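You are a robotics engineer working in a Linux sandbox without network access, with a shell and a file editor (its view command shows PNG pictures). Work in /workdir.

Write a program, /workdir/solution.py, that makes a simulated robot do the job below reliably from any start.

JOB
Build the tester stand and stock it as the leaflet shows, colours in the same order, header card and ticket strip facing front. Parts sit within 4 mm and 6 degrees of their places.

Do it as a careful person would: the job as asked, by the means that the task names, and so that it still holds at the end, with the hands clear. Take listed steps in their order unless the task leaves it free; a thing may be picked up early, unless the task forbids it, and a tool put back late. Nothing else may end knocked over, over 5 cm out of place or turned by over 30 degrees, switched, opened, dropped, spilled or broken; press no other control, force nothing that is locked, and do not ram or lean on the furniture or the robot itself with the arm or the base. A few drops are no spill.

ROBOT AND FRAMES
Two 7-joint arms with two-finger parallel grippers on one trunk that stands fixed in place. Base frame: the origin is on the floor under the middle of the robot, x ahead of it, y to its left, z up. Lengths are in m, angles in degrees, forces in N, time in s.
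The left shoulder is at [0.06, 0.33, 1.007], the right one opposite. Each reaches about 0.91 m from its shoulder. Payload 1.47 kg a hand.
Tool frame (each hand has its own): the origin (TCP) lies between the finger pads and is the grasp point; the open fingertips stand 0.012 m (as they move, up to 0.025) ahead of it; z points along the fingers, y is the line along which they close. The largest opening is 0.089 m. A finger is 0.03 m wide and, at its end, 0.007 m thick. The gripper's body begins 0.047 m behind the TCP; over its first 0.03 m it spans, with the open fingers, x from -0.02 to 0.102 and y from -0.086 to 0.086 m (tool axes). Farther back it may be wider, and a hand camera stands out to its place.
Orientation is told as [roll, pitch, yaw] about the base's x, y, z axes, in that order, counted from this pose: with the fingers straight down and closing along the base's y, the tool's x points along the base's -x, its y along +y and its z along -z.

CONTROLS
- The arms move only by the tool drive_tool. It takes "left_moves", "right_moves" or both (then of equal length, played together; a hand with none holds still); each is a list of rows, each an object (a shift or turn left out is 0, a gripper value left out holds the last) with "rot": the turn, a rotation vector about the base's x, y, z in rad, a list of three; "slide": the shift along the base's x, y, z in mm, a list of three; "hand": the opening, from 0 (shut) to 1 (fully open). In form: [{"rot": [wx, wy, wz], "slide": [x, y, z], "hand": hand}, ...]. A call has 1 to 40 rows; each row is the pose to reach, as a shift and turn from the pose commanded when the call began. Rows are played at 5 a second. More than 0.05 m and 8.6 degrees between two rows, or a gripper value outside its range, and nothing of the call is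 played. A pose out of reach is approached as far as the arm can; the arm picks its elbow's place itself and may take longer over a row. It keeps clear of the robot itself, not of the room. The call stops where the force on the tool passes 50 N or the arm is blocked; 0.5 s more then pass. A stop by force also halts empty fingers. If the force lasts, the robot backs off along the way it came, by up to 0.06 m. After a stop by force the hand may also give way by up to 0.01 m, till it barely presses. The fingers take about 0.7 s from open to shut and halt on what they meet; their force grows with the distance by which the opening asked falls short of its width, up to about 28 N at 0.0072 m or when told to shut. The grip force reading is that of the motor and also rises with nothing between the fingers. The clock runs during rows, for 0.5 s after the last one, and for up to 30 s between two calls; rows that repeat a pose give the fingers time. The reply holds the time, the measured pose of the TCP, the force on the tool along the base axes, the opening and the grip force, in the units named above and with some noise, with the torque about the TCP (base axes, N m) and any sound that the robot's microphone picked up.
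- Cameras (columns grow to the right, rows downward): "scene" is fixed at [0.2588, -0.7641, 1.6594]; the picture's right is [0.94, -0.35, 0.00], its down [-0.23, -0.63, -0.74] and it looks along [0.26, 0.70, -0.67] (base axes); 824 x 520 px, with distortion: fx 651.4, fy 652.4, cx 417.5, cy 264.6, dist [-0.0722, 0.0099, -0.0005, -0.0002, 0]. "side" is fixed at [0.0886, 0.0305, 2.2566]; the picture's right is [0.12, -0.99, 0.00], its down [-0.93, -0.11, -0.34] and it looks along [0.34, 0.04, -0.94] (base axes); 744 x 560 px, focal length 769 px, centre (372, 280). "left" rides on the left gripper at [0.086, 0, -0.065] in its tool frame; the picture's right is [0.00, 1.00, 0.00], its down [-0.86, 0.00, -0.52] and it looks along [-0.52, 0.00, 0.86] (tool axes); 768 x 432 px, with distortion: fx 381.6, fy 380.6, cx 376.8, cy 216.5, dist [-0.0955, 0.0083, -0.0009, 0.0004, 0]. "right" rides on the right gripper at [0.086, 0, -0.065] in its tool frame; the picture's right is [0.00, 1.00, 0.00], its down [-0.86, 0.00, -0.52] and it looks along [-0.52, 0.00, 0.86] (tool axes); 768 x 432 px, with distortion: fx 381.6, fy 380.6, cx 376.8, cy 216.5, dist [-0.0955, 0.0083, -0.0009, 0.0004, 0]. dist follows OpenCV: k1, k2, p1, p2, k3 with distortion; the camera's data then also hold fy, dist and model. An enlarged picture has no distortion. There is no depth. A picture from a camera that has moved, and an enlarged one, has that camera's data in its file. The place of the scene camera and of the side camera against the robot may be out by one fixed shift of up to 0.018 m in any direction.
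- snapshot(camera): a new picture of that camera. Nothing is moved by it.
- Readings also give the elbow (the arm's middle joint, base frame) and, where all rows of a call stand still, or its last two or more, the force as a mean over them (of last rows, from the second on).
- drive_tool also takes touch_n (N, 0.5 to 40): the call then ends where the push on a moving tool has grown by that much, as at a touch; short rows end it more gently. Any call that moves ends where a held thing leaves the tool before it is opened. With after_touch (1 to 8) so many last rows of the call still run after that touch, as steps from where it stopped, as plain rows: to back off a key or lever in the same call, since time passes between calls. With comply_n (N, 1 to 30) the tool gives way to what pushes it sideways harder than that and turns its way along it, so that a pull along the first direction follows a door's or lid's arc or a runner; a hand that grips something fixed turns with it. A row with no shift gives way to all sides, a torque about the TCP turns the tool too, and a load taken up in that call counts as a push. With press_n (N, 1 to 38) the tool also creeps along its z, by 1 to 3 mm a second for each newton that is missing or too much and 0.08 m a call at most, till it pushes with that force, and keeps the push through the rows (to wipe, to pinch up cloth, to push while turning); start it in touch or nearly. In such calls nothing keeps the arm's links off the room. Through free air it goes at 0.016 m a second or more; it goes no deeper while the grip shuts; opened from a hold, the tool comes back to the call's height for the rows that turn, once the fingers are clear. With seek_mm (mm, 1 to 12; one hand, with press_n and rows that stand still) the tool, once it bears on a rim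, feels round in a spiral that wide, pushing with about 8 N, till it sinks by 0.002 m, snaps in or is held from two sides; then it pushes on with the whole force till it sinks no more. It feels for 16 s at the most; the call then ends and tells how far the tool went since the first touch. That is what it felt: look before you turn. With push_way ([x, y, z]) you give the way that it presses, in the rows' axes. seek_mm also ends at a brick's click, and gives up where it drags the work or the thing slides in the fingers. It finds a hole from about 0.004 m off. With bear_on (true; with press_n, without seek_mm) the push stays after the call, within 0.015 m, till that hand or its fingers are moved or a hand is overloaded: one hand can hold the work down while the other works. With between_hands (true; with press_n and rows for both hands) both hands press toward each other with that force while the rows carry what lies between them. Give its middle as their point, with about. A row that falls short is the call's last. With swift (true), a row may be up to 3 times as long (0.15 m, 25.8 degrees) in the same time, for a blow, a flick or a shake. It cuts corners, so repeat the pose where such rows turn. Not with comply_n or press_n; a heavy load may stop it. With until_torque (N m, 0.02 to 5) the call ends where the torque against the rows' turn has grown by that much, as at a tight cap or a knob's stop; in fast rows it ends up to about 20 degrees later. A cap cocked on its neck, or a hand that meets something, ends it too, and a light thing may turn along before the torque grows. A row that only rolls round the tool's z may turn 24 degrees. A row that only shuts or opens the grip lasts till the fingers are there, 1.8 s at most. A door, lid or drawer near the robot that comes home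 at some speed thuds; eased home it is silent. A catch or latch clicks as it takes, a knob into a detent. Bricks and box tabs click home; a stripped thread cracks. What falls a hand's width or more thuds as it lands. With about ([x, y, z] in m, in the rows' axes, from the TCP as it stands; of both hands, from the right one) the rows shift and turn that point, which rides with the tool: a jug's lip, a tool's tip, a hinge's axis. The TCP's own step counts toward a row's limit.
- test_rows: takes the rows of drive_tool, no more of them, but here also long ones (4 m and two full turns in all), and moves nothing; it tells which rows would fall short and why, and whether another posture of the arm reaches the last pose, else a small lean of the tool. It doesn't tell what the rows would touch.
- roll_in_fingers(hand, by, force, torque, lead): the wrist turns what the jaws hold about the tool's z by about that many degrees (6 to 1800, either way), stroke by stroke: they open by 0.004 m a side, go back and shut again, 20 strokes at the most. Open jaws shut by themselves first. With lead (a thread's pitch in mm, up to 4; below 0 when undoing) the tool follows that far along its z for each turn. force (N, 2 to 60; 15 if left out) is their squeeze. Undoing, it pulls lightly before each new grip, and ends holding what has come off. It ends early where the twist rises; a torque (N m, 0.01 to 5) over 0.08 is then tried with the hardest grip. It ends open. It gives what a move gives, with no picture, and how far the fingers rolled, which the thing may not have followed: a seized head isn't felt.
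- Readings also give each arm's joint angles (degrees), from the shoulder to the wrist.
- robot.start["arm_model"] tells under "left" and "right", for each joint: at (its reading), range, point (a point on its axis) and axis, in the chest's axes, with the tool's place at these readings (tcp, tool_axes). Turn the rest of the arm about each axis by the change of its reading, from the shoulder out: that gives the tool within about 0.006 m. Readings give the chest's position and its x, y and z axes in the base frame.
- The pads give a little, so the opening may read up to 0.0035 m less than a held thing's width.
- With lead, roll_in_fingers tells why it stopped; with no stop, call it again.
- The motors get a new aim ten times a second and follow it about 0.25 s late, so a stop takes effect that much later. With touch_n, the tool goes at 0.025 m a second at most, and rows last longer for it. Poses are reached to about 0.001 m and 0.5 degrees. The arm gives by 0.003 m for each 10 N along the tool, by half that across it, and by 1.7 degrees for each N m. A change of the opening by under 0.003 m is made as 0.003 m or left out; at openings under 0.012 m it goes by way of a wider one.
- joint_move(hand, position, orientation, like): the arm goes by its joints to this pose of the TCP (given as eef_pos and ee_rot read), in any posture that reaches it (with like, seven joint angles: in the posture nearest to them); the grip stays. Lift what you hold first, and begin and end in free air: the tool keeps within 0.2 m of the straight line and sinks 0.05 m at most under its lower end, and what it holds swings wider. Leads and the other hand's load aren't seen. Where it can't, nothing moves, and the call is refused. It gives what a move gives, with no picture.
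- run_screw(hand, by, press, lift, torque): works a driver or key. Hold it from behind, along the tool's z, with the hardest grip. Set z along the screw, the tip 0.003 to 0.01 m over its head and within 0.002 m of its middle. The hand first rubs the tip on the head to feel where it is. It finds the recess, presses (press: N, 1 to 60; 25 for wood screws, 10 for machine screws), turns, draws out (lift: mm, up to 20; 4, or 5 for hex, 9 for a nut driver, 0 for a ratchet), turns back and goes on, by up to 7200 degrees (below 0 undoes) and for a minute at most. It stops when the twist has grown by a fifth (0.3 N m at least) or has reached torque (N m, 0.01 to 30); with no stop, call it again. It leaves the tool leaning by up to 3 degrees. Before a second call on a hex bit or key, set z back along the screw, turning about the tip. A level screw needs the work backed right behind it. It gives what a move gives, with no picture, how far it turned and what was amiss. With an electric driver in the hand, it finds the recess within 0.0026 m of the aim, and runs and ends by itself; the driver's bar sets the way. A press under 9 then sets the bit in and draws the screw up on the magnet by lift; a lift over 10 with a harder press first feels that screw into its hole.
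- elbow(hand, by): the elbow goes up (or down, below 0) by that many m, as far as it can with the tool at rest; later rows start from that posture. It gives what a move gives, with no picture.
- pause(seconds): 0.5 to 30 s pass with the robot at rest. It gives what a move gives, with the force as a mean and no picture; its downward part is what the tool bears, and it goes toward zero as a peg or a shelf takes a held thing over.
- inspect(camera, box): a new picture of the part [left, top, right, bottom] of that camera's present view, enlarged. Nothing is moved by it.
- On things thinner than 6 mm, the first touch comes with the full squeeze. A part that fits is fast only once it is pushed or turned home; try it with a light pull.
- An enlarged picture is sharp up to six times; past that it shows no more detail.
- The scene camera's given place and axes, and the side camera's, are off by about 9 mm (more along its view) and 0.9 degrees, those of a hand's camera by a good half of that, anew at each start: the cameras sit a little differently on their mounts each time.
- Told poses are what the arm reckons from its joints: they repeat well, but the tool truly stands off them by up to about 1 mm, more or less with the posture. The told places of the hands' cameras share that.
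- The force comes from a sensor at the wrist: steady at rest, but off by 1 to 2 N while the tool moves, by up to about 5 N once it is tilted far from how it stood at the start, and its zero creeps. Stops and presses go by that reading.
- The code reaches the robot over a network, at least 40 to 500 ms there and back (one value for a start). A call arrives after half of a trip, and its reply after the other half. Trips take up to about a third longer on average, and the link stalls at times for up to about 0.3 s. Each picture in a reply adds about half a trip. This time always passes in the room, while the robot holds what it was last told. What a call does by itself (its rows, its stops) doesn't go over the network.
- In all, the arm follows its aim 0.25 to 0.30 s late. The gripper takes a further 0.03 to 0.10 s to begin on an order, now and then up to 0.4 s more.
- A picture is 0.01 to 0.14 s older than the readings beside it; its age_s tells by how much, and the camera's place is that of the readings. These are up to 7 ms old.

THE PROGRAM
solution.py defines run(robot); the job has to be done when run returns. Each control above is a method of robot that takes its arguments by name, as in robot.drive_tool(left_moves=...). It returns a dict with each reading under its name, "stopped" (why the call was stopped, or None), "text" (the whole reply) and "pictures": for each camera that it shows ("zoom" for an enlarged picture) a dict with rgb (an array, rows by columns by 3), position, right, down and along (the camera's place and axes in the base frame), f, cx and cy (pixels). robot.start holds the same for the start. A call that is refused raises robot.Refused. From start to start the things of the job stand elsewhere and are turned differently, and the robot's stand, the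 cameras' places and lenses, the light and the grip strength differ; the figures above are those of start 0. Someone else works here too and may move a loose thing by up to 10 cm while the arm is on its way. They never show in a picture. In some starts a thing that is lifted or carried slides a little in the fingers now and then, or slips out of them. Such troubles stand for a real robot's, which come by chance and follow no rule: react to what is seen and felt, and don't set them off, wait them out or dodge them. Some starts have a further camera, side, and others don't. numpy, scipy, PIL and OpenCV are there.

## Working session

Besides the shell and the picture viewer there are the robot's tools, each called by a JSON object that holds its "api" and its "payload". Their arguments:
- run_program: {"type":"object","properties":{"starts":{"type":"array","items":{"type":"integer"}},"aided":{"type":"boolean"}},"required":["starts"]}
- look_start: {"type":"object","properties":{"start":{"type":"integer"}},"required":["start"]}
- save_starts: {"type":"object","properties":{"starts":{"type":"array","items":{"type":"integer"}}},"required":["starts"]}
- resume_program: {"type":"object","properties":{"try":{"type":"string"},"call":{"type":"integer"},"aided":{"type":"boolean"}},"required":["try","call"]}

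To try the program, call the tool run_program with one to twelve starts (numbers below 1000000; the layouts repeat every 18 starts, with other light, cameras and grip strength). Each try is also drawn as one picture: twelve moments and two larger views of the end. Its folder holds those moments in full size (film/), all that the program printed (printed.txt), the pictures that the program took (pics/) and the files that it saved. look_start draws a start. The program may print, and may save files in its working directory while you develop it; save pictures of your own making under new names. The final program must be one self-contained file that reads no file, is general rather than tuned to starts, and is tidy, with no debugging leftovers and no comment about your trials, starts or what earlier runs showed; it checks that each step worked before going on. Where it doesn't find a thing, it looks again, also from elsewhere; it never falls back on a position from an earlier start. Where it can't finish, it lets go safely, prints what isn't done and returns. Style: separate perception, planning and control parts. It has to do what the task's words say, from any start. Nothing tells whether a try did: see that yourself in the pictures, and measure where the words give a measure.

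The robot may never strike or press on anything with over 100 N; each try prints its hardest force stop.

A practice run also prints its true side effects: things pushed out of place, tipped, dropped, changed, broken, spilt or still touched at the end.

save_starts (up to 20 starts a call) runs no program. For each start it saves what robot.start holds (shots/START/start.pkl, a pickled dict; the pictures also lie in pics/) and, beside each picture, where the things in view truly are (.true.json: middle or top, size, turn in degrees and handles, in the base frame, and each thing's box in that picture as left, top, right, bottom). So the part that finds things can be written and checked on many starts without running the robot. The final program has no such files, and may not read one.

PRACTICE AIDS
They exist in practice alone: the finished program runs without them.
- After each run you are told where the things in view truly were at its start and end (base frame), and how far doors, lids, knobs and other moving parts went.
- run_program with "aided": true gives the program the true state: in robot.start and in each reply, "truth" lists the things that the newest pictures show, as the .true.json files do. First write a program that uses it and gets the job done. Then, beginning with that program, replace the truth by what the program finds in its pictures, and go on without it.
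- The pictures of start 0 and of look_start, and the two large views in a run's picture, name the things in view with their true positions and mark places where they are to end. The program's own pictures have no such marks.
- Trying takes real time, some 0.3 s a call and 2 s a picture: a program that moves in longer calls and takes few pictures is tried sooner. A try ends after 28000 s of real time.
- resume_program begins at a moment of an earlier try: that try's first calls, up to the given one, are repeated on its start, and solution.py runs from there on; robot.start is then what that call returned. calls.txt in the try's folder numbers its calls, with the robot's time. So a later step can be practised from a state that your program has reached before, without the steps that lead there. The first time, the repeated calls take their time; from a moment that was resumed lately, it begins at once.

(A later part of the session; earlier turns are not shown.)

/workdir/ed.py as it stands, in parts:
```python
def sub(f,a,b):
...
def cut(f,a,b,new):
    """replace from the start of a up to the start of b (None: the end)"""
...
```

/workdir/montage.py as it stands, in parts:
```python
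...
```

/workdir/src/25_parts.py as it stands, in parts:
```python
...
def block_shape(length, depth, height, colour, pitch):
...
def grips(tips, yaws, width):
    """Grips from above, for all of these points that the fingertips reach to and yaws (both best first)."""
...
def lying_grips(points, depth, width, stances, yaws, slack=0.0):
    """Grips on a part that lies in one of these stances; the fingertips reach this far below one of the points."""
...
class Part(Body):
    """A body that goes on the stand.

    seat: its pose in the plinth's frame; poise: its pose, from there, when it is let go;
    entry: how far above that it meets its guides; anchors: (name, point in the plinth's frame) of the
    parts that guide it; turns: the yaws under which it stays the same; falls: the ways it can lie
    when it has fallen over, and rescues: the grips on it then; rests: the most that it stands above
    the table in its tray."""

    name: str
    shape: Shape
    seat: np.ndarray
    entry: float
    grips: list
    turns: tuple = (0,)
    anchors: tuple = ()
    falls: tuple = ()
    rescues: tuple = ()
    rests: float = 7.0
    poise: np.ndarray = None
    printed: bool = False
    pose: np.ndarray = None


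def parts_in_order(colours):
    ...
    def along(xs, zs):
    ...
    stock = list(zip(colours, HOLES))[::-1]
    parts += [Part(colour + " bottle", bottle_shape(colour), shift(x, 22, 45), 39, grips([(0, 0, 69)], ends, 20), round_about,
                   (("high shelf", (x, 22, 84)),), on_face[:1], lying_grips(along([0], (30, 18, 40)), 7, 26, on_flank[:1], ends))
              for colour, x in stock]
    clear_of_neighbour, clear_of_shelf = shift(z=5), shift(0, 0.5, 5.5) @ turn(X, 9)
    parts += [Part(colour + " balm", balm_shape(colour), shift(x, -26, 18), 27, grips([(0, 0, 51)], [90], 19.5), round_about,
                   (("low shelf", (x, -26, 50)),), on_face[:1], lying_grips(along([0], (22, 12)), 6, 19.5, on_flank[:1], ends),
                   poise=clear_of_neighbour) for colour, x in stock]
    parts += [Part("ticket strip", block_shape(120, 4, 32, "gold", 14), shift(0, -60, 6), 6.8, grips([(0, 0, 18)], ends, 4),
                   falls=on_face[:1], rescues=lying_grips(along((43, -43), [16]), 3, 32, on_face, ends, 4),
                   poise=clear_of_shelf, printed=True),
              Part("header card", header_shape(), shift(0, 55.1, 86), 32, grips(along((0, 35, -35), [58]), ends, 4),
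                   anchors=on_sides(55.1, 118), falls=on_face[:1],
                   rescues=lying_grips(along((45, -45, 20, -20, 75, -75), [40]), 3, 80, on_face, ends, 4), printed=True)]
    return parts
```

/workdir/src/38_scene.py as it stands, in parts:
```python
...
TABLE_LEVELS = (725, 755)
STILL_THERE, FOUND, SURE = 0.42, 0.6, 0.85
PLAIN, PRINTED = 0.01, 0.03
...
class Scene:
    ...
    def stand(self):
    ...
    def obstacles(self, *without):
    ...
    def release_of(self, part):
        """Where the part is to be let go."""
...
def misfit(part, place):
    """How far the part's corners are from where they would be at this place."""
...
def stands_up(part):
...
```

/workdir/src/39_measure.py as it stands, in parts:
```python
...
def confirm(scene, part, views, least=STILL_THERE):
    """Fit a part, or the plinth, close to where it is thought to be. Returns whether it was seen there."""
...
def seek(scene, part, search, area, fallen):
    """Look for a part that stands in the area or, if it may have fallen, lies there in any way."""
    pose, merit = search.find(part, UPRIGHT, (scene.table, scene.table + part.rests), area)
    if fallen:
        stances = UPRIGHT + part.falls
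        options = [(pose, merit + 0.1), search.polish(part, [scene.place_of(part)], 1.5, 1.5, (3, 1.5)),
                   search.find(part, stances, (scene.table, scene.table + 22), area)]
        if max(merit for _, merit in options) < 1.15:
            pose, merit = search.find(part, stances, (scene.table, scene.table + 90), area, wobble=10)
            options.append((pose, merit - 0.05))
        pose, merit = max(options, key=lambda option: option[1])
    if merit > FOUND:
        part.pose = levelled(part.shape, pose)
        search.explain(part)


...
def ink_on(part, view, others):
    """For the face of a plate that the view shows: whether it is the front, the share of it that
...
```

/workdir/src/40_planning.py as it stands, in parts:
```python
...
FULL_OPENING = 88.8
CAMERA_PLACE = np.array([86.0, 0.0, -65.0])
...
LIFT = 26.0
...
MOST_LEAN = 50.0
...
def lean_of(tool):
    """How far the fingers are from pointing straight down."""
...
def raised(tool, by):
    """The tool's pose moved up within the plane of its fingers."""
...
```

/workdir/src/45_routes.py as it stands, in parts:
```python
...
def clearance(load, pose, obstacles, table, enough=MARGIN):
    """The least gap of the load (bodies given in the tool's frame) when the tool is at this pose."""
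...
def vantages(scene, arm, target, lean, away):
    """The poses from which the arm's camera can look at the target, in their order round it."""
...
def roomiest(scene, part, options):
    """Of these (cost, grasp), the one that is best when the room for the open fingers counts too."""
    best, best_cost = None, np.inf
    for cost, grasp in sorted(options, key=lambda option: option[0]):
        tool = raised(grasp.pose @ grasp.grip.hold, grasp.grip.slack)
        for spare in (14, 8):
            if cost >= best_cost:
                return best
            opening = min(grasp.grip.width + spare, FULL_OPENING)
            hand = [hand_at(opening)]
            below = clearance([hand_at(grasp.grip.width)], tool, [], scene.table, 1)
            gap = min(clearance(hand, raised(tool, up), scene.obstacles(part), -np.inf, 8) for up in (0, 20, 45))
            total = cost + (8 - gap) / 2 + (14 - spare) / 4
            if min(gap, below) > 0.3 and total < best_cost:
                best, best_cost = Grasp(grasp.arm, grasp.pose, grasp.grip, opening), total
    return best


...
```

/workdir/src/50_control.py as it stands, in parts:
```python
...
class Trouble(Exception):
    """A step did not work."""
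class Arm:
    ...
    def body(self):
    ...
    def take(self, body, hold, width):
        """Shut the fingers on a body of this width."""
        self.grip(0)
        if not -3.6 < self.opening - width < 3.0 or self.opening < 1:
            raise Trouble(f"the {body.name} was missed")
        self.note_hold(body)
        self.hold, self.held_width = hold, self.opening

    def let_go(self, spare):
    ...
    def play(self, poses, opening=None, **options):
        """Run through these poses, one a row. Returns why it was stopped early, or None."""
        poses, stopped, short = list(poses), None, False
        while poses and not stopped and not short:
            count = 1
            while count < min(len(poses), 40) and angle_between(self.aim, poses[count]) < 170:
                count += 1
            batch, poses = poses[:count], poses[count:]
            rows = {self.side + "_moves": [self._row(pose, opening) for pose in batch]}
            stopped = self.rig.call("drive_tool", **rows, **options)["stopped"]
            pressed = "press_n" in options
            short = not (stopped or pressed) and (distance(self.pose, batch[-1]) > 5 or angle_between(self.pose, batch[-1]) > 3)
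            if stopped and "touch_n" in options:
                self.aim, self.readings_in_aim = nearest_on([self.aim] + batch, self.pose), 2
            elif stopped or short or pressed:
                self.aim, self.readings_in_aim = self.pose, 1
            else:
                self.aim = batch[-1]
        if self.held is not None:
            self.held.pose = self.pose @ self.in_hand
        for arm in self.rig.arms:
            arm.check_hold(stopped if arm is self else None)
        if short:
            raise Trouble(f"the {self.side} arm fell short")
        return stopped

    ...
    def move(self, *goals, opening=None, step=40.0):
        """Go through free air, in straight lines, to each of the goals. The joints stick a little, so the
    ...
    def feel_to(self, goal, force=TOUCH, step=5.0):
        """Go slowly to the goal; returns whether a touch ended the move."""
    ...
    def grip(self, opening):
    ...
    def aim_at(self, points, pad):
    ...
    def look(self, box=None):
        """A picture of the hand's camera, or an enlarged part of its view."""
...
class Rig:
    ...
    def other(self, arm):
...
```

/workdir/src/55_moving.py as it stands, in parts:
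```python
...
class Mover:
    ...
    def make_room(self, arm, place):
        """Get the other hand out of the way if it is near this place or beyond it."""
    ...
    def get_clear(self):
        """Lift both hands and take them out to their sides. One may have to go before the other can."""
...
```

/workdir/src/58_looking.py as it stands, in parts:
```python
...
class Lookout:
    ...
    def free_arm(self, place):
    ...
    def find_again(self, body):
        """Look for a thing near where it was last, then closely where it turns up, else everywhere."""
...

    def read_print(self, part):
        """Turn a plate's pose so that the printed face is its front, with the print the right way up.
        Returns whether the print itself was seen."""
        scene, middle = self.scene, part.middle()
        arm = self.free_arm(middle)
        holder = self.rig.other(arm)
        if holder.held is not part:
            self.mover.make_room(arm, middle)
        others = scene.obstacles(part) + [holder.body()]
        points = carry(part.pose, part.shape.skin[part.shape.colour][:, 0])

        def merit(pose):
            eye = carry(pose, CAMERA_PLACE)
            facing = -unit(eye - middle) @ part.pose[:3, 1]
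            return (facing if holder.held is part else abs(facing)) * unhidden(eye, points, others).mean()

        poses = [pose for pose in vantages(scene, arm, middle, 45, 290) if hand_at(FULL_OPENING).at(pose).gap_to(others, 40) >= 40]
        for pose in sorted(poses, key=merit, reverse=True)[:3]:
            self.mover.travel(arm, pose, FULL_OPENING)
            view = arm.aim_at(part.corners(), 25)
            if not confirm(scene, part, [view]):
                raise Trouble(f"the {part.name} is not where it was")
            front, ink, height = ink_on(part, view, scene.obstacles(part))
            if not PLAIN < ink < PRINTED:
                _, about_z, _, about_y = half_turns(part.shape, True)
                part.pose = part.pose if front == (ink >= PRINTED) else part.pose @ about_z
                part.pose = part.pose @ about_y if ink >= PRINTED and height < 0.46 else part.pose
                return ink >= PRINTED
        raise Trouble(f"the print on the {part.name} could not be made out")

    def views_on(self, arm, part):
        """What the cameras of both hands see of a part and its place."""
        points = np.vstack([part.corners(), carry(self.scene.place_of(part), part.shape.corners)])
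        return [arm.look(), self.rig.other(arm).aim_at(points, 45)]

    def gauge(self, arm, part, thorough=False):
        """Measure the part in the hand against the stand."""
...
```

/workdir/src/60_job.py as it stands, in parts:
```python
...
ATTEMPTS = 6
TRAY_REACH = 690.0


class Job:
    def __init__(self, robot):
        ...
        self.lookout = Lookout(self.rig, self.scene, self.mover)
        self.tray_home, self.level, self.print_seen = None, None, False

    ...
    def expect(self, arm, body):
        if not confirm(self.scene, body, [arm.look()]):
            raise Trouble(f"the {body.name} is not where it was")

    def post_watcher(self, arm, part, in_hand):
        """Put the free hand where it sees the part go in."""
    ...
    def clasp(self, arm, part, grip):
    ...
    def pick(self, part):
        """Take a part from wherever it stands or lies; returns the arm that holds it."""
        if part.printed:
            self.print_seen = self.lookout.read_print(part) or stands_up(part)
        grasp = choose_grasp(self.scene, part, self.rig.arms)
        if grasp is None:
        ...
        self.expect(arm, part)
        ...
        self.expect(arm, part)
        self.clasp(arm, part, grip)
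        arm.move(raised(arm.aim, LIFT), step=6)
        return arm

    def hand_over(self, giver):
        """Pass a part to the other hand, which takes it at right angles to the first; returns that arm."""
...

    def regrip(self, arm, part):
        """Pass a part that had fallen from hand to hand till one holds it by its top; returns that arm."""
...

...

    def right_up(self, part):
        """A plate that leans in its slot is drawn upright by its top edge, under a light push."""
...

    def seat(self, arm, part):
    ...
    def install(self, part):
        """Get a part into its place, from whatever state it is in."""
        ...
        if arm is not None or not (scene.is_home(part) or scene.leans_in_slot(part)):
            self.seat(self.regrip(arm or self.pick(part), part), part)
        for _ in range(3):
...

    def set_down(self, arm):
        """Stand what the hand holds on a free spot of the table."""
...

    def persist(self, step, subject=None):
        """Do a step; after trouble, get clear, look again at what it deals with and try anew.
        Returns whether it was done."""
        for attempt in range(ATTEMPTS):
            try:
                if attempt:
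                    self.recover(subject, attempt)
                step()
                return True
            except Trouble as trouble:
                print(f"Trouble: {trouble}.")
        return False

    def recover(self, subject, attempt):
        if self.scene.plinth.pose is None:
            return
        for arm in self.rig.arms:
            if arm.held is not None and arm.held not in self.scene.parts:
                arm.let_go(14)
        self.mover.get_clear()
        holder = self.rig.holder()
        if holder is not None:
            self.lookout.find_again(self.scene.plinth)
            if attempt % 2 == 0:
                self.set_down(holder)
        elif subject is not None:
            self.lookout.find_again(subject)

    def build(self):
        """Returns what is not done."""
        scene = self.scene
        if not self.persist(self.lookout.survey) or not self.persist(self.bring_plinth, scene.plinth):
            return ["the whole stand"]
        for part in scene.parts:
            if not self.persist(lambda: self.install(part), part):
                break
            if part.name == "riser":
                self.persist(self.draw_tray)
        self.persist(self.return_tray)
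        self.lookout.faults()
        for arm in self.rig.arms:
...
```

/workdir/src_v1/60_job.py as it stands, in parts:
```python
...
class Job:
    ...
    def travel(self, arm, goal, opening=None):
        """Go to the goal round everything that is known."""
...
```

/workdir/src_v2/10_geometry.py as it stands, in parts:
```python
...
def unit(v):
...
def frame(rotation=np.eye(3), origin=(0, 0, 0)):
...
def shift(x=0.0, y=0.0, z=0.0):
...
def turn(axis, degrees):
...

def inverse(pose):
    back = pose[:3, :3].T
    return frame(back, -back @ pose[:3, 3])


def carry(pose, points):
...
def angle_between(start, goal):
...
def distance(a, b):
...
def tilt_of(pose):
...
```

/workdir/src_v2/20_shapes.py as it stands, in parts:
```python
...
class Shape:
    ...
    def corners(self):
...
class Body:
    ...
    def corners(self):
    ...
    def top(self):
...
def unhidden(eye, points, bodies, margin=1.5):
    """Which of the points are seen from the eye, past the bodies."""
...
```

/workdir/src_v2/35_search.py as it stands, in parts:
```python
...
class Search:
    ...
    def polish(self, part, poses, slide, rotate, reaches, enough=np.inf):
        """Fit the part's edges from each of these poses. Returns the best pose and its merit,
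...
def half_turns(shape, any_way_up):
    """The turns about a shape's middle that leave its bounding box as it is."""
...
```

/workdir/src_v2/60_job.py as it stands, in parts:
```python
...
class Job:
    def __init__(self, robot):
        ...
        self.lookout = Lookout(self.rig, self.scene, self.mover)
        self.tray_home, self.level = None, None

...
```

```bash
cd /workdir && for r in runs/021_start* runs/022_start*; do echo $r; sed -n '/SEAT riser/,/settled riser/p' $r/log.txt | grep -v 'TROUBLE\|RECOVER\|revise' | head -14 | cut -c1-150; done 2>/dev/null | grep -v 022_start3 | head -120
```

```text
runs/021_start11
[52] SEAT riser left w34.0 hand [0.1 0.0 40.2|-0.0 -179.9 -0.0]
[55]   gauge* riser off [-2.4 -0.4 19.6|0.1 -0.4 0.1] share 0.82/0.96 dh [-1.9 0.0 -11.3|0.2 -0.3 0.1] ds 0.5 T[-1.2 0.7 0.1] t1 w34.0
[59]   gauge riser off [-0.2 -0.1 8.2|-0.1 -0.2 0.0] share 0.63/0.97 dh [-0.4 -0.0 -0.5|-0.2 0.1 -0.1] ds 0.2 T[-0.8 1.6 -0.3] t1 w34.0
[61]   lined [-0.3 -0.0 7.3|0.1 0.2 0.1]
[62]   touch left short by [ 0.35 -0.82  5.51] [0.3, 0.3, 0.5]
[65]   gauge riser off [0.4 -0.2 10.2|0.3 -0.2 0.1] share 0.89/0.97 dh [0.5 -0.1 0.5|0.1 -0.2 0.0] ds 0.3 T[-0.7 0.8 0.7] t2 w34.0
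[68]   lined [-0.2 -0.2 7.3|-0.1 0.1 0.1]
[73]   settled riser True m1.33 off [0.3 0.2 -0.2|-0.0 -0.1 0.1] home True T[-0.8 1.1 0.3] t0
runs/021_start12
[68] SEAT riser left w33.8 hand [0.6 0.0 40.1|-0.0 -179.9 -0.0]
[71]   gauge* riser off [-3.8 -1.3 31.6|0.3 -0.8 0.1] share 0.84/0.95 dh [-2.8 -0.0 0.8|0.1 -0.5 0.1] ds 1.4 T[-0.4 0.7 0.4] t1 w33.8
[75]   gauge riser off [0.1 0.1 9.2|-0.2 0.0 0.1] share 0.72/0.98 dh [0.0 -0.0 0.0|-0.0 0.1 -0.0] ds 0.3 T[-0.8 0.9 1.0] t0 w33.8
[78]   lined [0.3 0.3 7.0|-0.2 -0.1 -0.1]
[83]   settled riser True m1.32 off [0.1 0.5 -0.3|-0.3 -0.1 -0.2] home True T[-0.7 0.7 0.6] t0
runs/021_start14
[52] SEAT riser left w33.9 hand [-0.4 0.0 40.0|0.0 -179.9 0.0]
[55]   gauge* riser off [-3.9 0.8 30.8|0.1 -1.0 -0.2] share 0.78/0.93 dh [-2.7 0.8 -0.0|0.1 -0.8 -0.1] ds 1.1 T[-0.3 0.5 -0.7] t1 w33.9
[59]   gauge riser off [0.3 -0.5 8.9|-0.2 0.2 0.0] share 0.74/0.93 dh [0.6 -0.6 0.2|-0.1 0.1 0.1] ds 0.3 T[0.2 0.2 -0.6] t1 w33.9
[64]   lined [0.1 0.5 7.5|-0.1 -0.0 -0.1]
[69]   settled riser True m1.22 off [-0.0 0.1 -0.1|-0.4 -0.1 -0.2] home True T[-0.1 1.5 -0.7] t0
runs/021_start2
[53] SEAT riser left w33.8 hand [0.2 0.0 40.9|-0.0 179.9 -0.0]
[56]   gauge* riser off [-1.3 -0.9 32.3|0.1 -0.3 -0.1] share 0.79/0.90 dh [-1.4 0.0 1.2|-0.0 -0.2 0.0] ds 0.3 T[0.3 0.8 0.4] t1 w33.8
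[60]   gauge riser off [0.3 -0.6 9.0|-0.2 0.0 0.0] share 0.86/0.97 dh [0.5 -0.1 0.1|-0.0 0.1 -0.0] ds 0.3 T[-0.1 1.2 1.1] t1 w33.8
[63]   lined [-0.1 0.2 7.2|-0.0 -0.2 -0.2]
[64]   touch left short by [ 0.65 -0.38  6.29] [-0.4, 0.2, 0.2]
[67]   gauge riser off [0.2 0.1 9.1|-0.0 -0.1 -0.2] share 0.84/0.97 dh [-0.1 0.0 0.0|-0.0 0.1 -0.0] ds 0.2 T[0.4 1.5 1.2] t1 w33.8
[70]   lined [0.1 -0.0 6.9|-0.0 0.0 -0.1]
[71]   touch left short by [ 0.29 -0.32  3.33] [-0.4, 0.0, -1.0]
[74]   gauge* riser off [1.4 0.2 11.1|0.2 -2.1 -0.0] share 0.79/0.97 dh [0.6 -0.3 -0.0|-0.0 -1.3 -0.0] ds 0.2 T[0.2 0.8 1.2] t2 w33.8
[80]   lined [-0.3 0.1 7.3|0.1 -0.3 -0.2]
[81]   touch left short by [ 0.28 -0.6   5.43] [-1.1, 0.0, 1.1]
[84]   gauge riser off [-0.4 -0.1 9.3|-0.2 -0.0 -0.1] share 0.85/0.98 dh [-0.4 0.3 0.0|0.0 0.1 -0.0] ds 0.6 T[0.6 1.2 0.4] t0 w33.8
[86]   lined [-0.4 -0.1 6.9|-0.2 -0.0 -0.1]
[91]   settled riser True m1.29 off [-0.1 0.5 -0.3|-0.1 -0.1 -0.1] home True T[-0.2 0.7 0.8] t0
runs/021_start3
[71] SEAT riser left w34.0 hand [-1.8 -0.0 40.1|-0.0 -179.8 0.0]
[74]   gauge* riser off [-1.2 0.0 32.1|0.2 -0.0 0.1] share 0.94/0.92 dh [-1.8 0.5 1.2|0.1 0.1 0.2] ds 0.3 T[0.7 -0.0 1.8] t0 w34.0
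[78]   gauge riser off [1.0 0.0 9.1|0.2 0.0 0.1] share 0.96/0.92 dh [0.4 -0.4 -0.2|-0.0 0.1 -0.2] ds 0.3 T[0.4 -0.4 1.8] t0 w34.0
[79]   lined [-0.3 -0.0 7.8|0.2 0.0 -0.0]
[84]   settled riser True m1.23 off [0.2 0.7 -0.2|0.3 -0.1 0.1] home True T[0.8 0.1 1.6] t0
runs/021_start5
[52] SEAT riser left w34.0 hand [0.2 0.0 40.6|-0.0 -179.9 0.0]
[55]   gauge* riser off [-1.7 -0.4 32.2|-0.1 -0.4 0.1] share 0.81/0.97 dh [-1.6 -0.1 1.4|0.0 -0.3 -0.1] ds 0.3 T[-0.5 0.8 0.9] t1 w34.0
[59]   gauge riser off [0.6 -0.1 9.2|0.1 -0.0 0.1] share 0.76/0.98 dh [0.6 0.0 0.0|-0.0 -0.0 0.1] ds 0.3 T[-0.3 0.1 0.9] t1 w34.0
[61]   lined [0.3 -0.1 7.7|0.1 -0.0 0.1]
[66]   settled riser True m1.30 off [0.2 0.1 -0.3|-0.4 -0.1 -0.1] home True T[-0.3 1.3 0.4] t0
runs/021_start7
[51] SEAT riser left w34.0 hand [0.4 -0.0 40.4|0.0 180.0 -0.0]
[54]   gauge* riser off [-1.7 0.4 32.3|-0.1 -0.1 -0.1] share 0.75/0.93 dh [-2.8 0.7 1.3|0.0 -0.1 0.0] ds 0.7 T[0.9 0.6 0.6] t0 w34.0
[58]   gauge riser off [0.5 -0.3 9.0|-0.0 -0.1 -0.1] share 0.87/0.98 dh [0.4 -0.5 -0.4|0.0 0.0 -0.0] ds 0.5 T[-0.3 0.5 1.3] t0 w34.0
[63]   lined [-0.2 0.1 7.1|-0.0 -0.1 0.2]
[68]   settled riser True m1.29 off [0.0 -0.1 -0.3|-0.2 -0.1 0.1] home True T[0.0 0.7 1.0] t0
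runs/021_start9
[53] SEAT riser left w33.9 hand [-0.5 0.0 39.8|-0.0 -179.9 -0.0]
[56]   gauge* riser off [-3.5 -0.7 31.8|-0.1 -0.6 -0.1] share 0.80/0.97 dh [-5.0 0.1 0.8|0.0 -0.5 0.0] ds 1.2 T[-0.3 2.0 0.5] t1 w33.9
[60]   gauge riser off [0.6 0.6 9.5|-0.1 0.1 -0.2] share 0.75/0.98 dh [1.1 0.1 0.3|0.0 0.1 -0.0] ds 0.9 T[-0.3 1.0 0.2] t1 w33.9
[65]   lined [-0.0 0.3 7.1|-0.1 -0.0 -0.2]
[66]   touch left short by [0.08 0.08 6.  ] [0.4, 0.2, -1.4]
[69]   gauge riser off [-0.1 -0.3 8.4|-0.1 0.1 -0.2] share 0.75/0.98 dh [0.0 -0.1 0.0|0.0 0.1 0.0] ds 0.3 T[-0.4 0.5 0.1] t1 w33.9
[73]   lined [0.1 -0.2 7.2|0.0 -0.0 0.1]
[74]   touch left short by [ 0.37 -0.22  3.14] [0.4, 0.3, 0.1]
[77]   gauge* riser off [2.0 0.3 9.2|-0.1 -2.3 0.0] share 0.90/0.98 dh [0.9 0.8 -0.3|-0.1 -1.7 0.0] ds 0.7 T[-0.1 0.2 -0.2] t2 w33.9
[80]   lined [0.1 -0.1 7.0|-0.1 -0.4 0.0]
[85]   settled riser True m1.34 off [-0.2 -0.2 -0.4|-0.8 -0.1 0.1] home True T[0.1 0.7 0.3] t0
runs/022_start0
[53] SEAT riser left w34.0 hand [0.3 0.0 39.8|-0.0 -179.9 -0.0]
[56]   gauge* riser off [-2.1 -0.7 30.0|0.0 -0.9 0.2] share 0.70/0.95 dh [-1.9 -0.2 -0.5|0.1 -1.0 0.2] ds 0.6 T[-0.7 1.1 1.4] t1 w34.0
[60]   gauge riser off [0.2 -0.4 8.6|0.1 -0.2 -0.2] share 0.73/0.97 dh [0.5 0.1 -0.2|-0.1 0.2 -0.1] ds 0.6 T[0.0 0.3 1.0] t0 w34.0
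[62]   lined [0.4 -0.1 7.4|0.2 -0.2 0.2]
[67]   settled riser True m1.31 off [-0.0 0.6 0.0|0.6 -0.1 0.2] home True T[-0.8 1.7 1.4] t0
runs/022_start1
[51] SEAT riser left w34.0 hand [-1.0 0.0 40.5|0.0 179.5 -0.0]
[54]   gauge* riser off [1.5 0.8 31.7|-0.1 0.2 0.1] share 0.72/0.92 dh [0.6 0.6 1.4|0.0 0.4 0.1] ds 0.9 T[0.3 -0.2 -0.5] t1 w34.0
[58]   gauge riser off [-0.4 -0.3 8.9|-0.2 0.2 0.0] share 0.82/0.97 dh [0.2 -0.5 -0.2|-0.1 0.0 -0.1] ds 0.4 T[-1.0 -0.7 -0.4] t1 w34.0
[59]   lined [-0.2 -0.2 7.5|-0.2 0.2 0.0]
[64]   settled riser True m1.28 off [0.3 0.7 0.0|0.6 -0.1 -0.1] home True T[0.5 0.6 -0.2] t0
runs/022_start2
[65] SEAT riser left w33.8 hand [-0.2 0.0 40.1|-0.0 179.7 -0.0]
[68]   gauge* riser off [-2.0 -1.0 30.5|0.1 -0.2 0.3] share 0.83/0.91 dh [-1.7 -0.3 -0.2|0.0 -0.2 -0.0] ds 0.2 T[0.1 1.4 0.3] t0 w33.8
[72]   gauge riser off [0.1 -0.1 8.5|-0.1 -0.0 -0.3] share 0.88/0.97 dh [-0.3 0.1 -0.2|0.0 0.1 -0.0] ds 0.5 T[0.5 1.5 0.3] t0 w33.8
[73]   lined [0.2 -0.0 6.9|-0.1 -0.0 -0.3]
[74]   touch left short by [ 0.34 -0.64  5.79] [-0.1, 0.0, 0.0]
[77]   gauge riser off [-0.2 0.1 9.1|-0.1 -0.0 -0.3] share 0.87/0.98 dh [0.1 0.0 0.2|-0.0 -0.0 -0.0] ds 0.1 T[0.6 1.7 -0.1] t0 w33.8
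[81]   lined [-0.2 0.2 7.4|-0.1 -0.0 -0.1]
[86]   settled riser True m1.30 off [0.2 0.8 0.0|0.9 -0.1 -0.0] home True T[0.4 1.1 0.8] t0
[52] SEAT riser left w34.0 hand [-2.3 0.0 40.6|-0.0 -179.8 0.0]
[55]   gauge* riser off [-2.8 0.1 26.3|0.2 0.2 0.2] share 0.95/0.94 dh [-1.5 0.9 -3.9|0.2 0.2 -0.0] ds 1.0 T[1.1 -0.1 0.8] t0 w34.0
[59]   gauge riser off [0.5 -0.2 9.0|0.1 0.2 0.2] share 0.95/0.93 dh [-0.1 -0.8 -0.4|-0.1 0.0 0.0] ds 0.4 T[0.4 -0.4 1.4] t0 w34.0
[60]   lined [-0.0 -0.1 7.2|0.1 0.2 0.2]
[61]   touch left short by [ 0.32 -0.73  2.26] [-0.5, 0.0, 1.1]
[64]   gauge riser off [1.7 0.7 10.1|0.1 -2.2 0.1] share 0.91/0.93 dh [0.8 -0.0 0.4|0.0 -2.0 -0.0] ds 0.2 T[0.4 -0.8 0.5] t2 w34.0
[66]   lined [0.4 0.4 7.3|0.1 0.0 0.0]
[67]   touch left short by [ 0.94 -0.67  5.76] [-0.6, 0.0, 0.1]
[70]   gauge* riser off [0.5 0.7 9.3|0.1 -0.0 0.1] share 0.95/0.92 dh [-0.1 0.5 0.2|0.1 -0.0 0.1] ds 0.2 T[0.5 -0.2 0.8] t0 w34.0
[72]   lined [0.0 -0.1 7.4|0.2 -0.0 0.1]
[73]   touch left short by [-0.81 -0.22  2.84] [-0.7, -0.1, 1.3]
[76]   gauge riser off [1.2 -0.7 9.4|0.1 -2.3 0.2] share 0.93/0.94 dh [1.1 -0.5 0.2|-0.1 -1.7 -0.0] ds 0.4 T[0.9 -0.5 0.8] t2 w34.0
[80]   lined [0.1 0.2 7.3|-0.1 0.0 -0.1]
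[81]   touch left short by [ 0.59 -0.6   5.87] [-0.8, -0.4, 0.6]
runs/022_start4
[53] SEAT riser left w34.1 hand [-0.0 0.0 39.8|0.0 -179.7 -0.0]
[56]   gauge* riser off [0.6 -0.5 31.8|0.2 0.4 -0.0] share 0.79/0.89 dh [0.2 -0.3 0.4|0.1 0.4 -0.1] ds 0.7 T[-0.6 0.7 1.0] t1 w34.1
[60]   gauge riser off [-0.1 0.2 8.9|0.3 0.2 -0.0] share 0.87/0.94 dh [0.3 0.2 0.1|-0.0 -0.0 0.0] ds 0.1 T[0.2 0.5 1.1] t0 w34.1
[63]   lined [-0.2 0.2 7.2|-0.1 -0.1 -0.1]
[68]   settled riser True m1.29 off [0.0 0.5 -0.0|0.2 -0.1 -0.1] home True T[-0.4 0.4 1.2] t0
runs/022_start5
[52] SEAT riser left w34.0 hand [0.1 0.0 40.5|0.0 -179.8 0.0]
[55]   gauge* riser off [-2.3 -0.2 32.7|-0.0 -0.6 0.1] share 0.80/0.97 dh [-1.9 -0.1 1.2|-0.0 -0.1 0.1] ds 0.3 T[-0.2 0.5 0.5] t1 w34.0
[59]   gauge riser off [0.0 -0.1 9.5|-0.2 -0.3 0.2] share 0.72/0.98 dh [0.7 -0.2 0.5|-0.0 -0.1 -0.0] ds 0.3 T[0.2 0.9 1.4] t2 w34.0
[60]   lined [0.1 -0.0 7.2|0.3 -0.0 0.1]
[65]   settled riser True m1.28 off [-0.0 0.5 0.0|0.4 -0.1 0.1] home True T[-1.4 1.3 0.9] t0
```

```bash
cd /workdir && grep -h 'faults\|FAULTS' runs/021_start*/log.txt | cut -c1-100; sed -n '/FAULTS/,$p' runs/021_start2/log.txt | cut -c1-150; grep -n "no free way" -B12 runs/022_start1/log.txt | head -40 | cut -c1-170
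```

```text
[486] FAULTS?
[495] faults ['left side']
[481] FAULTS?
[490] faults ['left side']
[471] FAULTS?
[480] faults ['left side', 'high shelf']
[491] FAULTS?
[499] faults []
[491] FAULTS?
[500] faults ['low shelf', 'high shelf']
[468] FAULTS?
[477] faults ['ticket strip']
[496] FAULTS?
[505] faults ['high shelf']
[483] FAULTS?
[492] faults []
[491] FAULTS?
[499]   stand True [0.4 0.2 -0.0|0.0 0.0 -0.0] T[0.3 0.3 0.6] t0
[499]   settled right side True m0.87 off [-0.8 -1.0 0.9|-0.3 0.3 -0.1] home True T[-1.0 0.8 1.5] t0
[499]   settled left side True m0.98 off [-0.2 0.4 -0.0|-0.2 0.1 -0.1] home True T[0.4 0.4 0.6] t0
[499]   settled low shelf True m0.98 off [0.2 0.7 0.7|-0.1 -0.0 -0.2] home True T[-1.0 0.0 1.3] t0
[499]   settled high shelf True m0.95 off [0.2 0.5 0.5|-0.0 -0.0 -0.0] home True T[-0.2 0.2 1.1] t0
[499]   settled purple bottle True m0.84 off [1.0 0.1 0.9|0.3 -0.8 -0.0] home True 
[499]   settled purple balm True m1.21 off [0.0 0.2 0.3|0.1 -0.5 0.0] home True 
[499]   settled yellow balm True m0.94 off [0.7 0.3 0.5|0.3 -0.5 0.0] home True T[0.2 -0.2 1.0] t0
[499]   settled red balm True m1.12 off [-0.6 0.0 0.2|-0.1 0.3 -0.0] home True T[0.0 0.6 0.8] t0
[499]   settled ticket strip True m1.10 off [-0.1 0.7 1.9|1.8 -0.0 -0.1] home True T[-0.5 0.2 0.5] t0
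[499]   settled header card True m1.18 off [-0.7 0.5 0.5|0.1 0.1 -0.1] home True T[-0.2 0.2 1.1] t0
[499] faults []
[500] END t 970.7 cpu 56
152-[398] PICK red balm [ 627.9 -169.5  746.3] t 784.4
153-[402]   confirm red balm True m1.07 [0.1 -0.4 -0.0|-0.0 0.0 -0.0] T[0.7 0.9 0.3] t0
154-[406]   confirm red balm True m0.97 [-0.1 -0.1 -0.1|-0.0 -0.1 -0.0] T[0.7 1.0 0.2] t0
155-[410] DROPPED red balm up 29
156-[410] !! TROUBLE dropped on purpose
157-[410] RECOVER red balm 1
158-[413]   revise [ 628. -169.  769.]
159-[419]   seek red balm ['0.96', '1.20'] [ 620. -159.  792.] tilt 0 yaw 128 T[0.6 -0.3 -0.0] t0
160-[419] PICK red balm [ 619.5 -159.2  758. ] t 831.8
161-[422]   confirm red balm True m1.15 [-0.7 0.2 -0.1|0.6 0.4 0.0] T[1.0 -0.0 -0.2] t0
162-[426]   confirm red balm True m1.08 [0.5 0.5 -0.2|0.3 -0.1 -0.0] T[0.6 -0.4 -0.3] t0
163-[428] SEAT red balm right w19.2 hand [8.0 -0.0 75.7|122.2 -122.2 -10.3]
164:[428] !! TROUBLE there is no free way for the right hand
```

```bash
cd /workdir && cat lib.py | head -80; sed -n '164,200p' runs/022_start1/log.txt | cut -c1-170
```

```text
"""offline: exec the source parts"""
import glob,pickle,sys,os
for _f in sorted(glob.glob('/workdir/src/*.py')):
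    exec(compile(open(_f).read(),_f,'exec'))
np.set_printoptions(precision=2,suppress=True,linewidth=160)
def overlay(view,bodies,others=(),s=2,reach=3,gain=1.3,box=None):
    im=(255*(view.rgb[...,::-1]/255)**(1/gain)).astype(np.uint8)
    im=cv2.resize(im,None,fx=s,fy=s,interpolation=cv2.INTER_CUBIC)
    for b in bodies:
        P,n,c=visible_edges(view,b,list(bodies)+list(others))
        if not len(P): continue
        off=find_edges(view,P,n,c,reach); uv=(view.project(P)+.5)*s-.5
        for q,o in zip(uv,off):
            col=(255,0,255) if np.isnan(o) else (0,255,0) if abs(o)<.5 else (0,255,255) if abs(o)<1 else (0,0,255)
            cv2.circle(im,(int(q[0]*16),int(q[1]*16)),14,col,-1,cv2.LINE_AA,4)
    if box: im=im[int(box[1]*s):int(box[3]*s),int(box[0]*s):int(box[2]*s)]
    return im
from montage import montage
def load(run,n):
    d=pickle.load(open(glob.glob(f'/workdir/runs/{run:03d}_*/c{n:04d}.pkl')[0],'rb')); return d
def toolof(rd,side): return frame(Rotation.from_euler('xyz',rd[side+'_ee_rot'],degrees=True).as_matrix()@FINGERS_DOWN,1000*np.array(rd[side+'_eef_pos']))
def loadview(run,n,side=None,mount=None):
    d=load(run,n); name,pic=next(iter(d['pictures'].items())); rd=d['readings']
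    if side is None: side=min(('left','right'),key=lambda s:np.linalg.norm(np.array(rd[s+'_eef_pos'])-pic['position']))
    v=View(pic,(d['mount'][side] if mount is None else mount) if name in('left','right','zoom') else np.eye(4)); v.side=side; v.data=d; v.tool=toolof(rd,side)
    v.blockers=[Body(s+' hand',gripper_shape(1000*rd[s+'_width']),toolof(rd,s)) for s in('left','right')]
    return v
def calls(run): return sorted(int(f[-8:-4]) for f in glob.glob(f'/workdir/runs/{run:03d}_*/c[0-9]*.pkl'))
def bgr(v): return v.rgb[...,::-1].astype(np.uint8).copy()
def rundir(run,start): return f'/workdir/runs/{run:03d}_start{start}'
def views_of(run,start,mount=None):
    out=[]
    for f in sorted(glob.glob(rundir(run,start)+'/c[0-9]*.pkl')):
        out.append(view_from(f,mount))
    return out
def view_from(f,mount=None):
    d=pickle.load(open(f,'rb')); name,pic=next(iter(d['pictures'].items())); rd=d['readings']
    side=min(('left','right'),key=lambda s:np.linalg.norm(np.array(rd[s+'_eef_pos'])-pic['position']))
    v=View(pic,(d['mount'][side] if mount is None else mount[side])); v.side=side; v.data=d; v.tool=toolof(rd,side); v.n=int(f[-8:-4])
    v.blockers=[Body(s+' hand',gripper_shape(1000*rd[s+'_width']),toolof(rd,s)) for s in('left','right')]
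    return v
def true_bodies(start):
    import json
    T={}
    for f in glob.glob(f'/workdir/shots/{start%18}/pics/*.true.json'):
        for t in json.load(open(f))['things']: T[(t['name'],round(t['centre'][1],2))]=t
    out=[]
    for (n,_),t in T.items():
        c=1000*np.array(t['centre']); pose=flat(c[0],c[1],1000*t['foot_top_z'][0],t['yaw'])
        if 'plinth' in n: b=Body('plinth',plinth_shape(),pose)
        elif 'side' in n: b=Body('side%d'%len(out),side_shape(),pose@turn(Z,-90))
        elif 'riser' in n: b=Body('riser',block_shape(180,34,33,'wood',20),pose)
        elif 'small' in n: b=Body('low shelf',shelf_shape(21.7),pose)
        elif 'large' in n: b=Body('high shelf',shelf_shape(28),pose)
        elif 'header' in n: b=Body('header',header_shape(),pose)
        elif 'strip' in n: b=Body('strip',block_shape(120,4,32,'gold',12),pose)
        elif 'bottle' in n: b=Body(n.split()[0]+' bottle',bottle_shape(n.split()[0]),pose)
        else: b=Body(n.split()[0]+' balm',balm_shape(n.split()[0]),pose)
        out.append(b)
    return out
def meta(run,start):
    out=[]
    with open(rundir(run,start)+'/meta.pkl','rb') as f:
        while True:
            try: out.append(pickle.load(f))
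            except Exception: break
    return out
def picfiles(run,start): return [f for f in sorted(glob.glob(rundir(run,start)+'/pics/*.png'),key=lambda f:int(os.path.basename(f).split('_')[0])) if not os.path.basename(f).startswith('000_')]
def scene_at(rec):
    st=rec['state']; sc=Scene(); sc.parts=parts_in_order(COLOURS)
    for b in [sc.plinth]+sc.parts: b.pose=st['poses'].get(b.name)
    sc.built=[sc.named(n) for n in st['built']]
    for n,p in st['fixtures'].items(): sc.fixtures[n]=Body(n,{'parts tray':parts_tray_shape,'stock tray':stock_tray_shape,'leaflet':leaflet_shape}[n](),p)
    return sc
def view_at(run,start,n,M=None):
    M=M or meta(run,start); rec=[r for r in M if r['n']==n][0]; st=rec['state']; rd=rec['readings']; side=rec['side']
    rgb=cv2.imread(picfiles(run,start)[rec['k']])[...,::-1]
    v=View(dict(rec['picture'],rgb=rgb),st['mount'].get(side,np.eye(4)),st['white'].get(side)); v.rec=rec; v.side=side; v.n=n
    if side in('left','right'): v.tool=toolof(rd,side)
    v.blockers=[Body(s+' hand',gripper_shape(round(1000*rd[s+'_width'])),toolof(rd,s)) for s in('left','right')]
[428] !! TROUBLE there is no free way for the right hand
[428] RECOVER red balm 2
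[431]   revise [401.  49. 769.]
[437] CRASH Traceback (most recent call last):
  File "solution.py", line 2386, in run
    try: _run(robot); log('END t',_job[0].rig.readings['t'],'cpu %.0f'%_tm.process_time())
         ~~~~^^^^^^^
  File "solution.py", line 2294, in run
    undone = Job(robot).build()
  File "solution.py", line 2414, in _build
    if not self.persist(lambda:self.install(part),part):
           ~~~~~~~~~~~~^^^^^^^^^^^^^^^^^^^^^^^^^^^^^^^^
  File "solution.py", line 2254, in persist
    self.recover(subject, attempt)
    ~~~~~~~~~~~~^^^^^^^^^^^^^^^^^^
  File "solution.py", line 2340, in g
    r=f(self,*a,**k)
  File "solution.py", line 2270, in recover
    self.lookout.find_again(self.scene.plinth)
    ~~~~~~~~~~~~~~~~~~~~~~~^^^^^^^^^^^^^^^^^^^
  File "solution.py", line 1913, in find_again
    self.revise(place)
    ~~~~~~~~~~~^^^^^^^
  File "solution.py", line 2340, in g
    r=f(self,*a,**k)
  File "solution.py", line 1898, in revise
    seek_stand(scene, views)
    ~~~~~~~~~~^^^^^^^^^^^^^^
  File "solution.py", line 2368, in g
    r=f(*a,**k); after(r,b,*a,**k); return r
                 ~~~~~^^^^^^^^^^^^
  File "solution.py", line 2372, in <lambda>
    wrap_function('seek_stand',lambda r,old,s,v:log('  stand',r,six(inverse(old)@s.plinth.pose),vs_truth(s.plinth)),lambda s,v:s.plinth.pose)
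                                                                ~~~^^^^^^^^^^^^^^^^^^^^^^^^^^^^
  File "solution.py", line 2344, in six
    def six(p): return '[%.1f %.1f %.1f|%.1f %.1f %.1f]'%(*p[:3,3],*np.degrees(Rotation.from_matrix(p[:3,:3]).as_rotvec()))
                                                                               ~~~~~~~~~~~~~~~~~~~~^^^^^^^^^^
```

```bash
cd /workdir && cat > e1.py <<'E'
from ed import *
sub('10_geometry.py','''def inverse(pose):
    back = pose[:3, :3].T
    return frame(back, -back @ pose[:3, 3])
''','''def inverse(pose):
    return np.linalg.inv(pose)
''')
# control
sub('50_control.py','''        self.grip(0)
        if not -3.6 < self.opening - width < 3.0 or self.opening < 1:
''','''        self.grip(0)
        if not -3.6 < self.opening - width < 3.0 or self.opening < 1 or distance(self.pose, self.aim) > 5:
''')
sub('50_control.py','''            pressed = "press_n" in options
            short = not (stopped or pressed) and (distance(self.pose, batch[-1]) > 5 or angle_between(self.pose, batch[-1]) > 3)
''','''            pressed, resting = "press_n" in options, batch[-1] is self.aim
            off_aim = distance(self.pose, batch[-1]) > 5 or angle_between(self.pose, batch[-1]) > 3
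            short = off_aim and not (stopped or pressed or resting)
''')
# grasps
sub('45_routes.py','''            total = cost + (8 - gap) / 2 + (14 - spare) / 4
''','''            overlap = -clearance(hand, grasp.pose @ grasp.grip.hold, scene.obstacles(part), -np.inf, 0)
            total = cost + (8 - gap) / 2 + (14 - spare) / 4 + overlap
''')
sub('25_parts.py','''    parts += [Part("ticket strip", block_shape(120, 4, 32, "gold", 14), shift(0, -60, 6), 6.8, grips([(0, 0, 18)], ends, 4),
                   falls=on_face[:1], rescues=lying_grips(along((43, -43), [16]), 3, 32, on_face, ends, 4),
''','''    parts += [Part("ticket strip", block_shape(120, 4, 32, "gold", 14), shift(0, -60, 6), 6.8,
                   grips(along((0, 30, -30), [18]), ends, 4), falls=on_face[:1],
                   rescues=lying_grips(along((43, -43, 20, -20), [16]), 3, 32, on_face, ends, 4),
''')
sub('25_parts.py','''    the table in its tray."""
''','''    the table in its tray; stood: its pose when it last stood upright."""
''')
sub('25_parts.py','''    pose: np.ndarray = None
''','''    pose: np.ndarray = None
    stood: np.ndarray = None
''')
# measuring
sub('39_measure.py','''        pose, merit = max(options, key=lambda option: option[1])
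    if merit > FOUND:
''','''        pose, merit = max(options, key=lambda option: option[1])
        if merit > FOUND and tilt_of(pose) > 3:
            pose, merit = max((pose, merit), search.polish(part, [pose], 3, (8, 8, 3), (7, 4, 2, 1.5)), key=lambda option: option[1])
    if merit > FOUND:
''')
# print
cut('58_looking.py','    def read_print(self, part):','    def views_on(','''    def read_print(self, part):
        """Turn a plate's pose so that the printed face is its front, with the print the right way up.
        One that lies on its print is taken to have fallen the shortest way."""
        scene, middle = self.scene, part.middle()
        arm, others = self.free_arm(middle), scene.obstacles(part)
        self.mover.make_room(arm, middle)
        points = carry(part.pose, part.shape.skin[part.shape.colour][:, 0])

        def merit(pose):
            eye = carry(pose, CAMERA_PLACE)
            return abs(unit(eye - middle) @ part.pose[:3, 1]) * unhidden(eye, points, others).mean()

        for pose in sorted(vantages(scene, arm, middle, 45, 290), key=merit, reverse=True)[:3]:
            self.mover.travel(arm, pose, FULL_OPENING)
            view = arm.aim_at(part.corners(), 25)
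            if not confirm(scene, part, [view]):
                raise Trouble(f"the {part.name} is not where it was")
            front, ink, height = ink_on(part, view, others)
            if not PLAIN < ink < PRINTED:
                _, about_z, _, about_y = half_turns(part.shape, True)
                part.pose = part.pose if front == (ink >= PRINTED) else part.pose @ about_z
                if ink >= PRINTED and height < 0.46:
                    part.pose = part.pose @ about_y
                elif ink <= PLAIN and part.stood is not None and not stands_up(part):
                    part.pose = min(part.pose, part.pose @ about_y, key=lambda pose: angle_between(part.stood, pose))
                return
        raise Trouble(f"the print on the {part.name} could not be made out")

''')
# job
sub('60_job.py','''TRAY_REACH = 690.0
''','''TRAY_REACH = 690.0
# Shifts along and across a part, for one try after another at lowering it into its guides.
NUDGES = ((0, 0), (-0.6, 0), (0.6, 0), (-0.3, 0.5), (0.3, -0.5), (0, 0))
''')
sub('60_job.py','self.tray_home, self.level, self.print_seen = None, None, False','self.tray_home, self.level = None, None')
sub('60_job.py','''        if not confirm(self.scene, body, [arm.look()]):
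''','''        if not confirm(self.scene, body, [arm.look()], STILL_THERE if stands_up(body) else STILL_LYING):
''')
sub('38_scene.py','STILL_THERE, FOUND, SURE = 0.42, 0.6, 0.85','STILL_LYING, STILL_THERE, FOUND, SURE = 0.25, 0.42, 0.6, 0.85')
sub('60_job.py','''            self.print_seen = self.lookout.read_print(part) or stands_up(part)
''','''            self.lookout.read_print(part)
''')
sub('60_job.py','''        self.clasp(arm, part, grip)
        arm.move(raised(arm.aim, LIFT), step=6)
''','''        self.clasp(arm, part, grip)
        part.stood = part.pose if stands_up(part) else part.stood
        arm.move(raised(arm.aim, LIFT), step=6)
''')
cut('60_job.py','    def regrip(self, arm, part):','    def right_up(','''    def regrip(self, arm):
        """Pass a part that had fallen from hand to hand till one holds it by its top; returns that arm."""
        while lean_of(inverse(arm.in_hand)) > MOST_LEAN:
            arm = self.hand_over(arm)
        return arm

    def tool_for(self, arm, height, nudge=(0, 0)):
        """The tool's pose that holds its part this high over where it is to be let go."""
        return shift(z=height) @ self.scene.release_of(arm.held) @ shift(*nudge) @ inverse(arm.in_hand)

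    def line_up(self, arm, part, nudge):
        """Bring the part just over its guides, coming in anew while the joints stop too far off."""
        for attempt in range(5):
            goal = self.tool_for(arm, part.entry + 1.2, nudge)
            arm.move(*[shift(z=2) @ goal @ turn(Z, (-1) ** attempt)] * (attempt > 0), goal, step=3)
            if np.abs(misfit(part, self.scene.release_of(part) @ shift(*nudge))[:, :2]).max() < 0.45 + 0.05 * attempt:
                return

    def insert(self, arm, part):
        """Carry the part over the stand and lower it into its guides."""
        scene, ready = self.scene, part.entry + 3
        above = max(body.top() for body in scene.stand()) - scene.release_of(part)[2, 3]
        if self.rig.other(arm).sign * (self.rig.other(arm).aim - scene.release_of(part))[1, 3] < 170:
            self.mover.make_room(arm, scene.release_of(part)[:3, 3])
        self.mover.travel(arm, self.tool_for(arm, above + 25))
        self.post_watcher(arm, part, arm.in_hand)
        self.lookout.gauge(arm, part, thorough=True)
        arm.move(self.tool_for(arm, above + 10))
        blocked = arm.feel_to(self.tool_for(arm, ready))
        for attempt, nudge in enumerate(NUDGES):
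            if blocked:
                arm.move(shift(z=max(3, ready - misfit(part, scene.release_of(part))[:, 2].min())) @ arm.aim, step=4)
            self.lookout.gauge(arm, part, thorough=blocked and attempt % 2 == 0)
            if blocked and arm.feel_to(self.tool_for(arm, ready)):
                continue
            self.line_up(arm, part, nudge)
            arm.feel_to(self.tool_for(arm, 0.2, nudge), step=1.5)
            blocked = np.abs(misfit(part, scene.release_of(part))).max() > 2.5
            if not blocked:
                return
        raise Trouble(f"the {part.name} did not go in")

''')
sub('60_job.py','self.seat(self.regrip(arm or self.pick(part), part), part)','self.seat(self.regrip(arm or self.pick(part)), part)')
cut('60_job.py','    def persist(self',None,'''    def persist(self, step, subject=None):
        """Do a step; after trouble, get clear, look again at what it deals with and try anew."""
        for attempt in range(ATTEMPTS):
            try:
                if attempt:
                    self.recover(subject, attempt)
                return step()
            except (Trouble, ValueError) as trouble:
                print(f"Trouble: {trouble}.")
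        raise Trouble(f"{ATTEMPTS} attempts in a row have failed")

    def recover(self, subject, attempt):
        if self.scene.plinth.pose is None:
            return
        for arm in self.rig.arms:
            if arm.held is not None and arm.held not in self.scene.parts:
                arm.let_go(14)
        self.mover.get_clear()
        holder = self.rig.holder()
        if subject is not None and holder is None:
            self.lookout.find_again(subject)
        elif subject is not None:
            self.lookout.find_again(self.scene.plinth)
            if attempt % 2 == 0 and not holder.held.shape.stands_on_edge:
                self.set_down(holder)

    def mend(self):
        """Look the finished stand over, look closer at whatever seems amiss, and put that right."""
        scene = self.scene
        for part in self.persist(self.lookout.faults, scene.plinth):
            scene.built.remove(part)
            self.persist(lambda: self.lookout.find_again(part))
            self.persist(lambda: self.install(part), part)

    def build(self):
        self.persist(self.lookout.survey)
        self.persist(self.bring_plinth, self.scene.plinth)
        for part in self.scene.parts:
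            self.persist(lambda: self.install(part), part)
            if part.name == "riser":
                self.persist(self.draw_tray)
        self.mend()

    def wind_up(self):
        """Leave nothing in the hands, the tray where it stood and the hands clear."""
        steps = [lambda: self.set_down(self.rig.holder())] * (self.rig.holder() is not None)
        steps += [self.return_tray] * (self.tray_home is not None)
        steps += [self.mover.get_clear] * (self.scene.plinth.pose is not None)
        for step in steps:
            try:
                self.persist(step)
            except Trouble as trouble:
                print(f"Not tidied up: {trouble}.")

    def undone(self):
        return [part.name for part in self.scene.parts if part not in self.scene.built] if self.scene.parts else ["the whole stand"]


def run(robot):
    job = Job(robot)
    try:
        job.build()
    except Trouble as trouble:
        print(f"Stopping: {trouble}.")
    finally:
        job.wind_up()
    print("Not done: " + ", ".join(job.undone()) + "." if job.undone() else "The stand is built and stocked.")
''')
E
python3 e1.py && grep -n "def faults" -A12 src/58_looking.py
```

```text
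193:    def faults(self):
194-        """Look over the stand; returns the parts on it that are not seen in their places."""
195-        scene = self.scene
196-        views = self.look_round(carry(scene.plinth.pose, (0, -10, 60)))
197-        if not views or not seek_stand(scene, views):
198-            raise Trouble("the stand could not be looked over")
199-        shown = [part for part in scene.built if Search(views, scene.obstacles(part)).coverage(part) > 0.5]
200-        return [part for part in shown if not (settled(scene, part, views, FOUND) and scene.is_home(part))]
201-
202-
```

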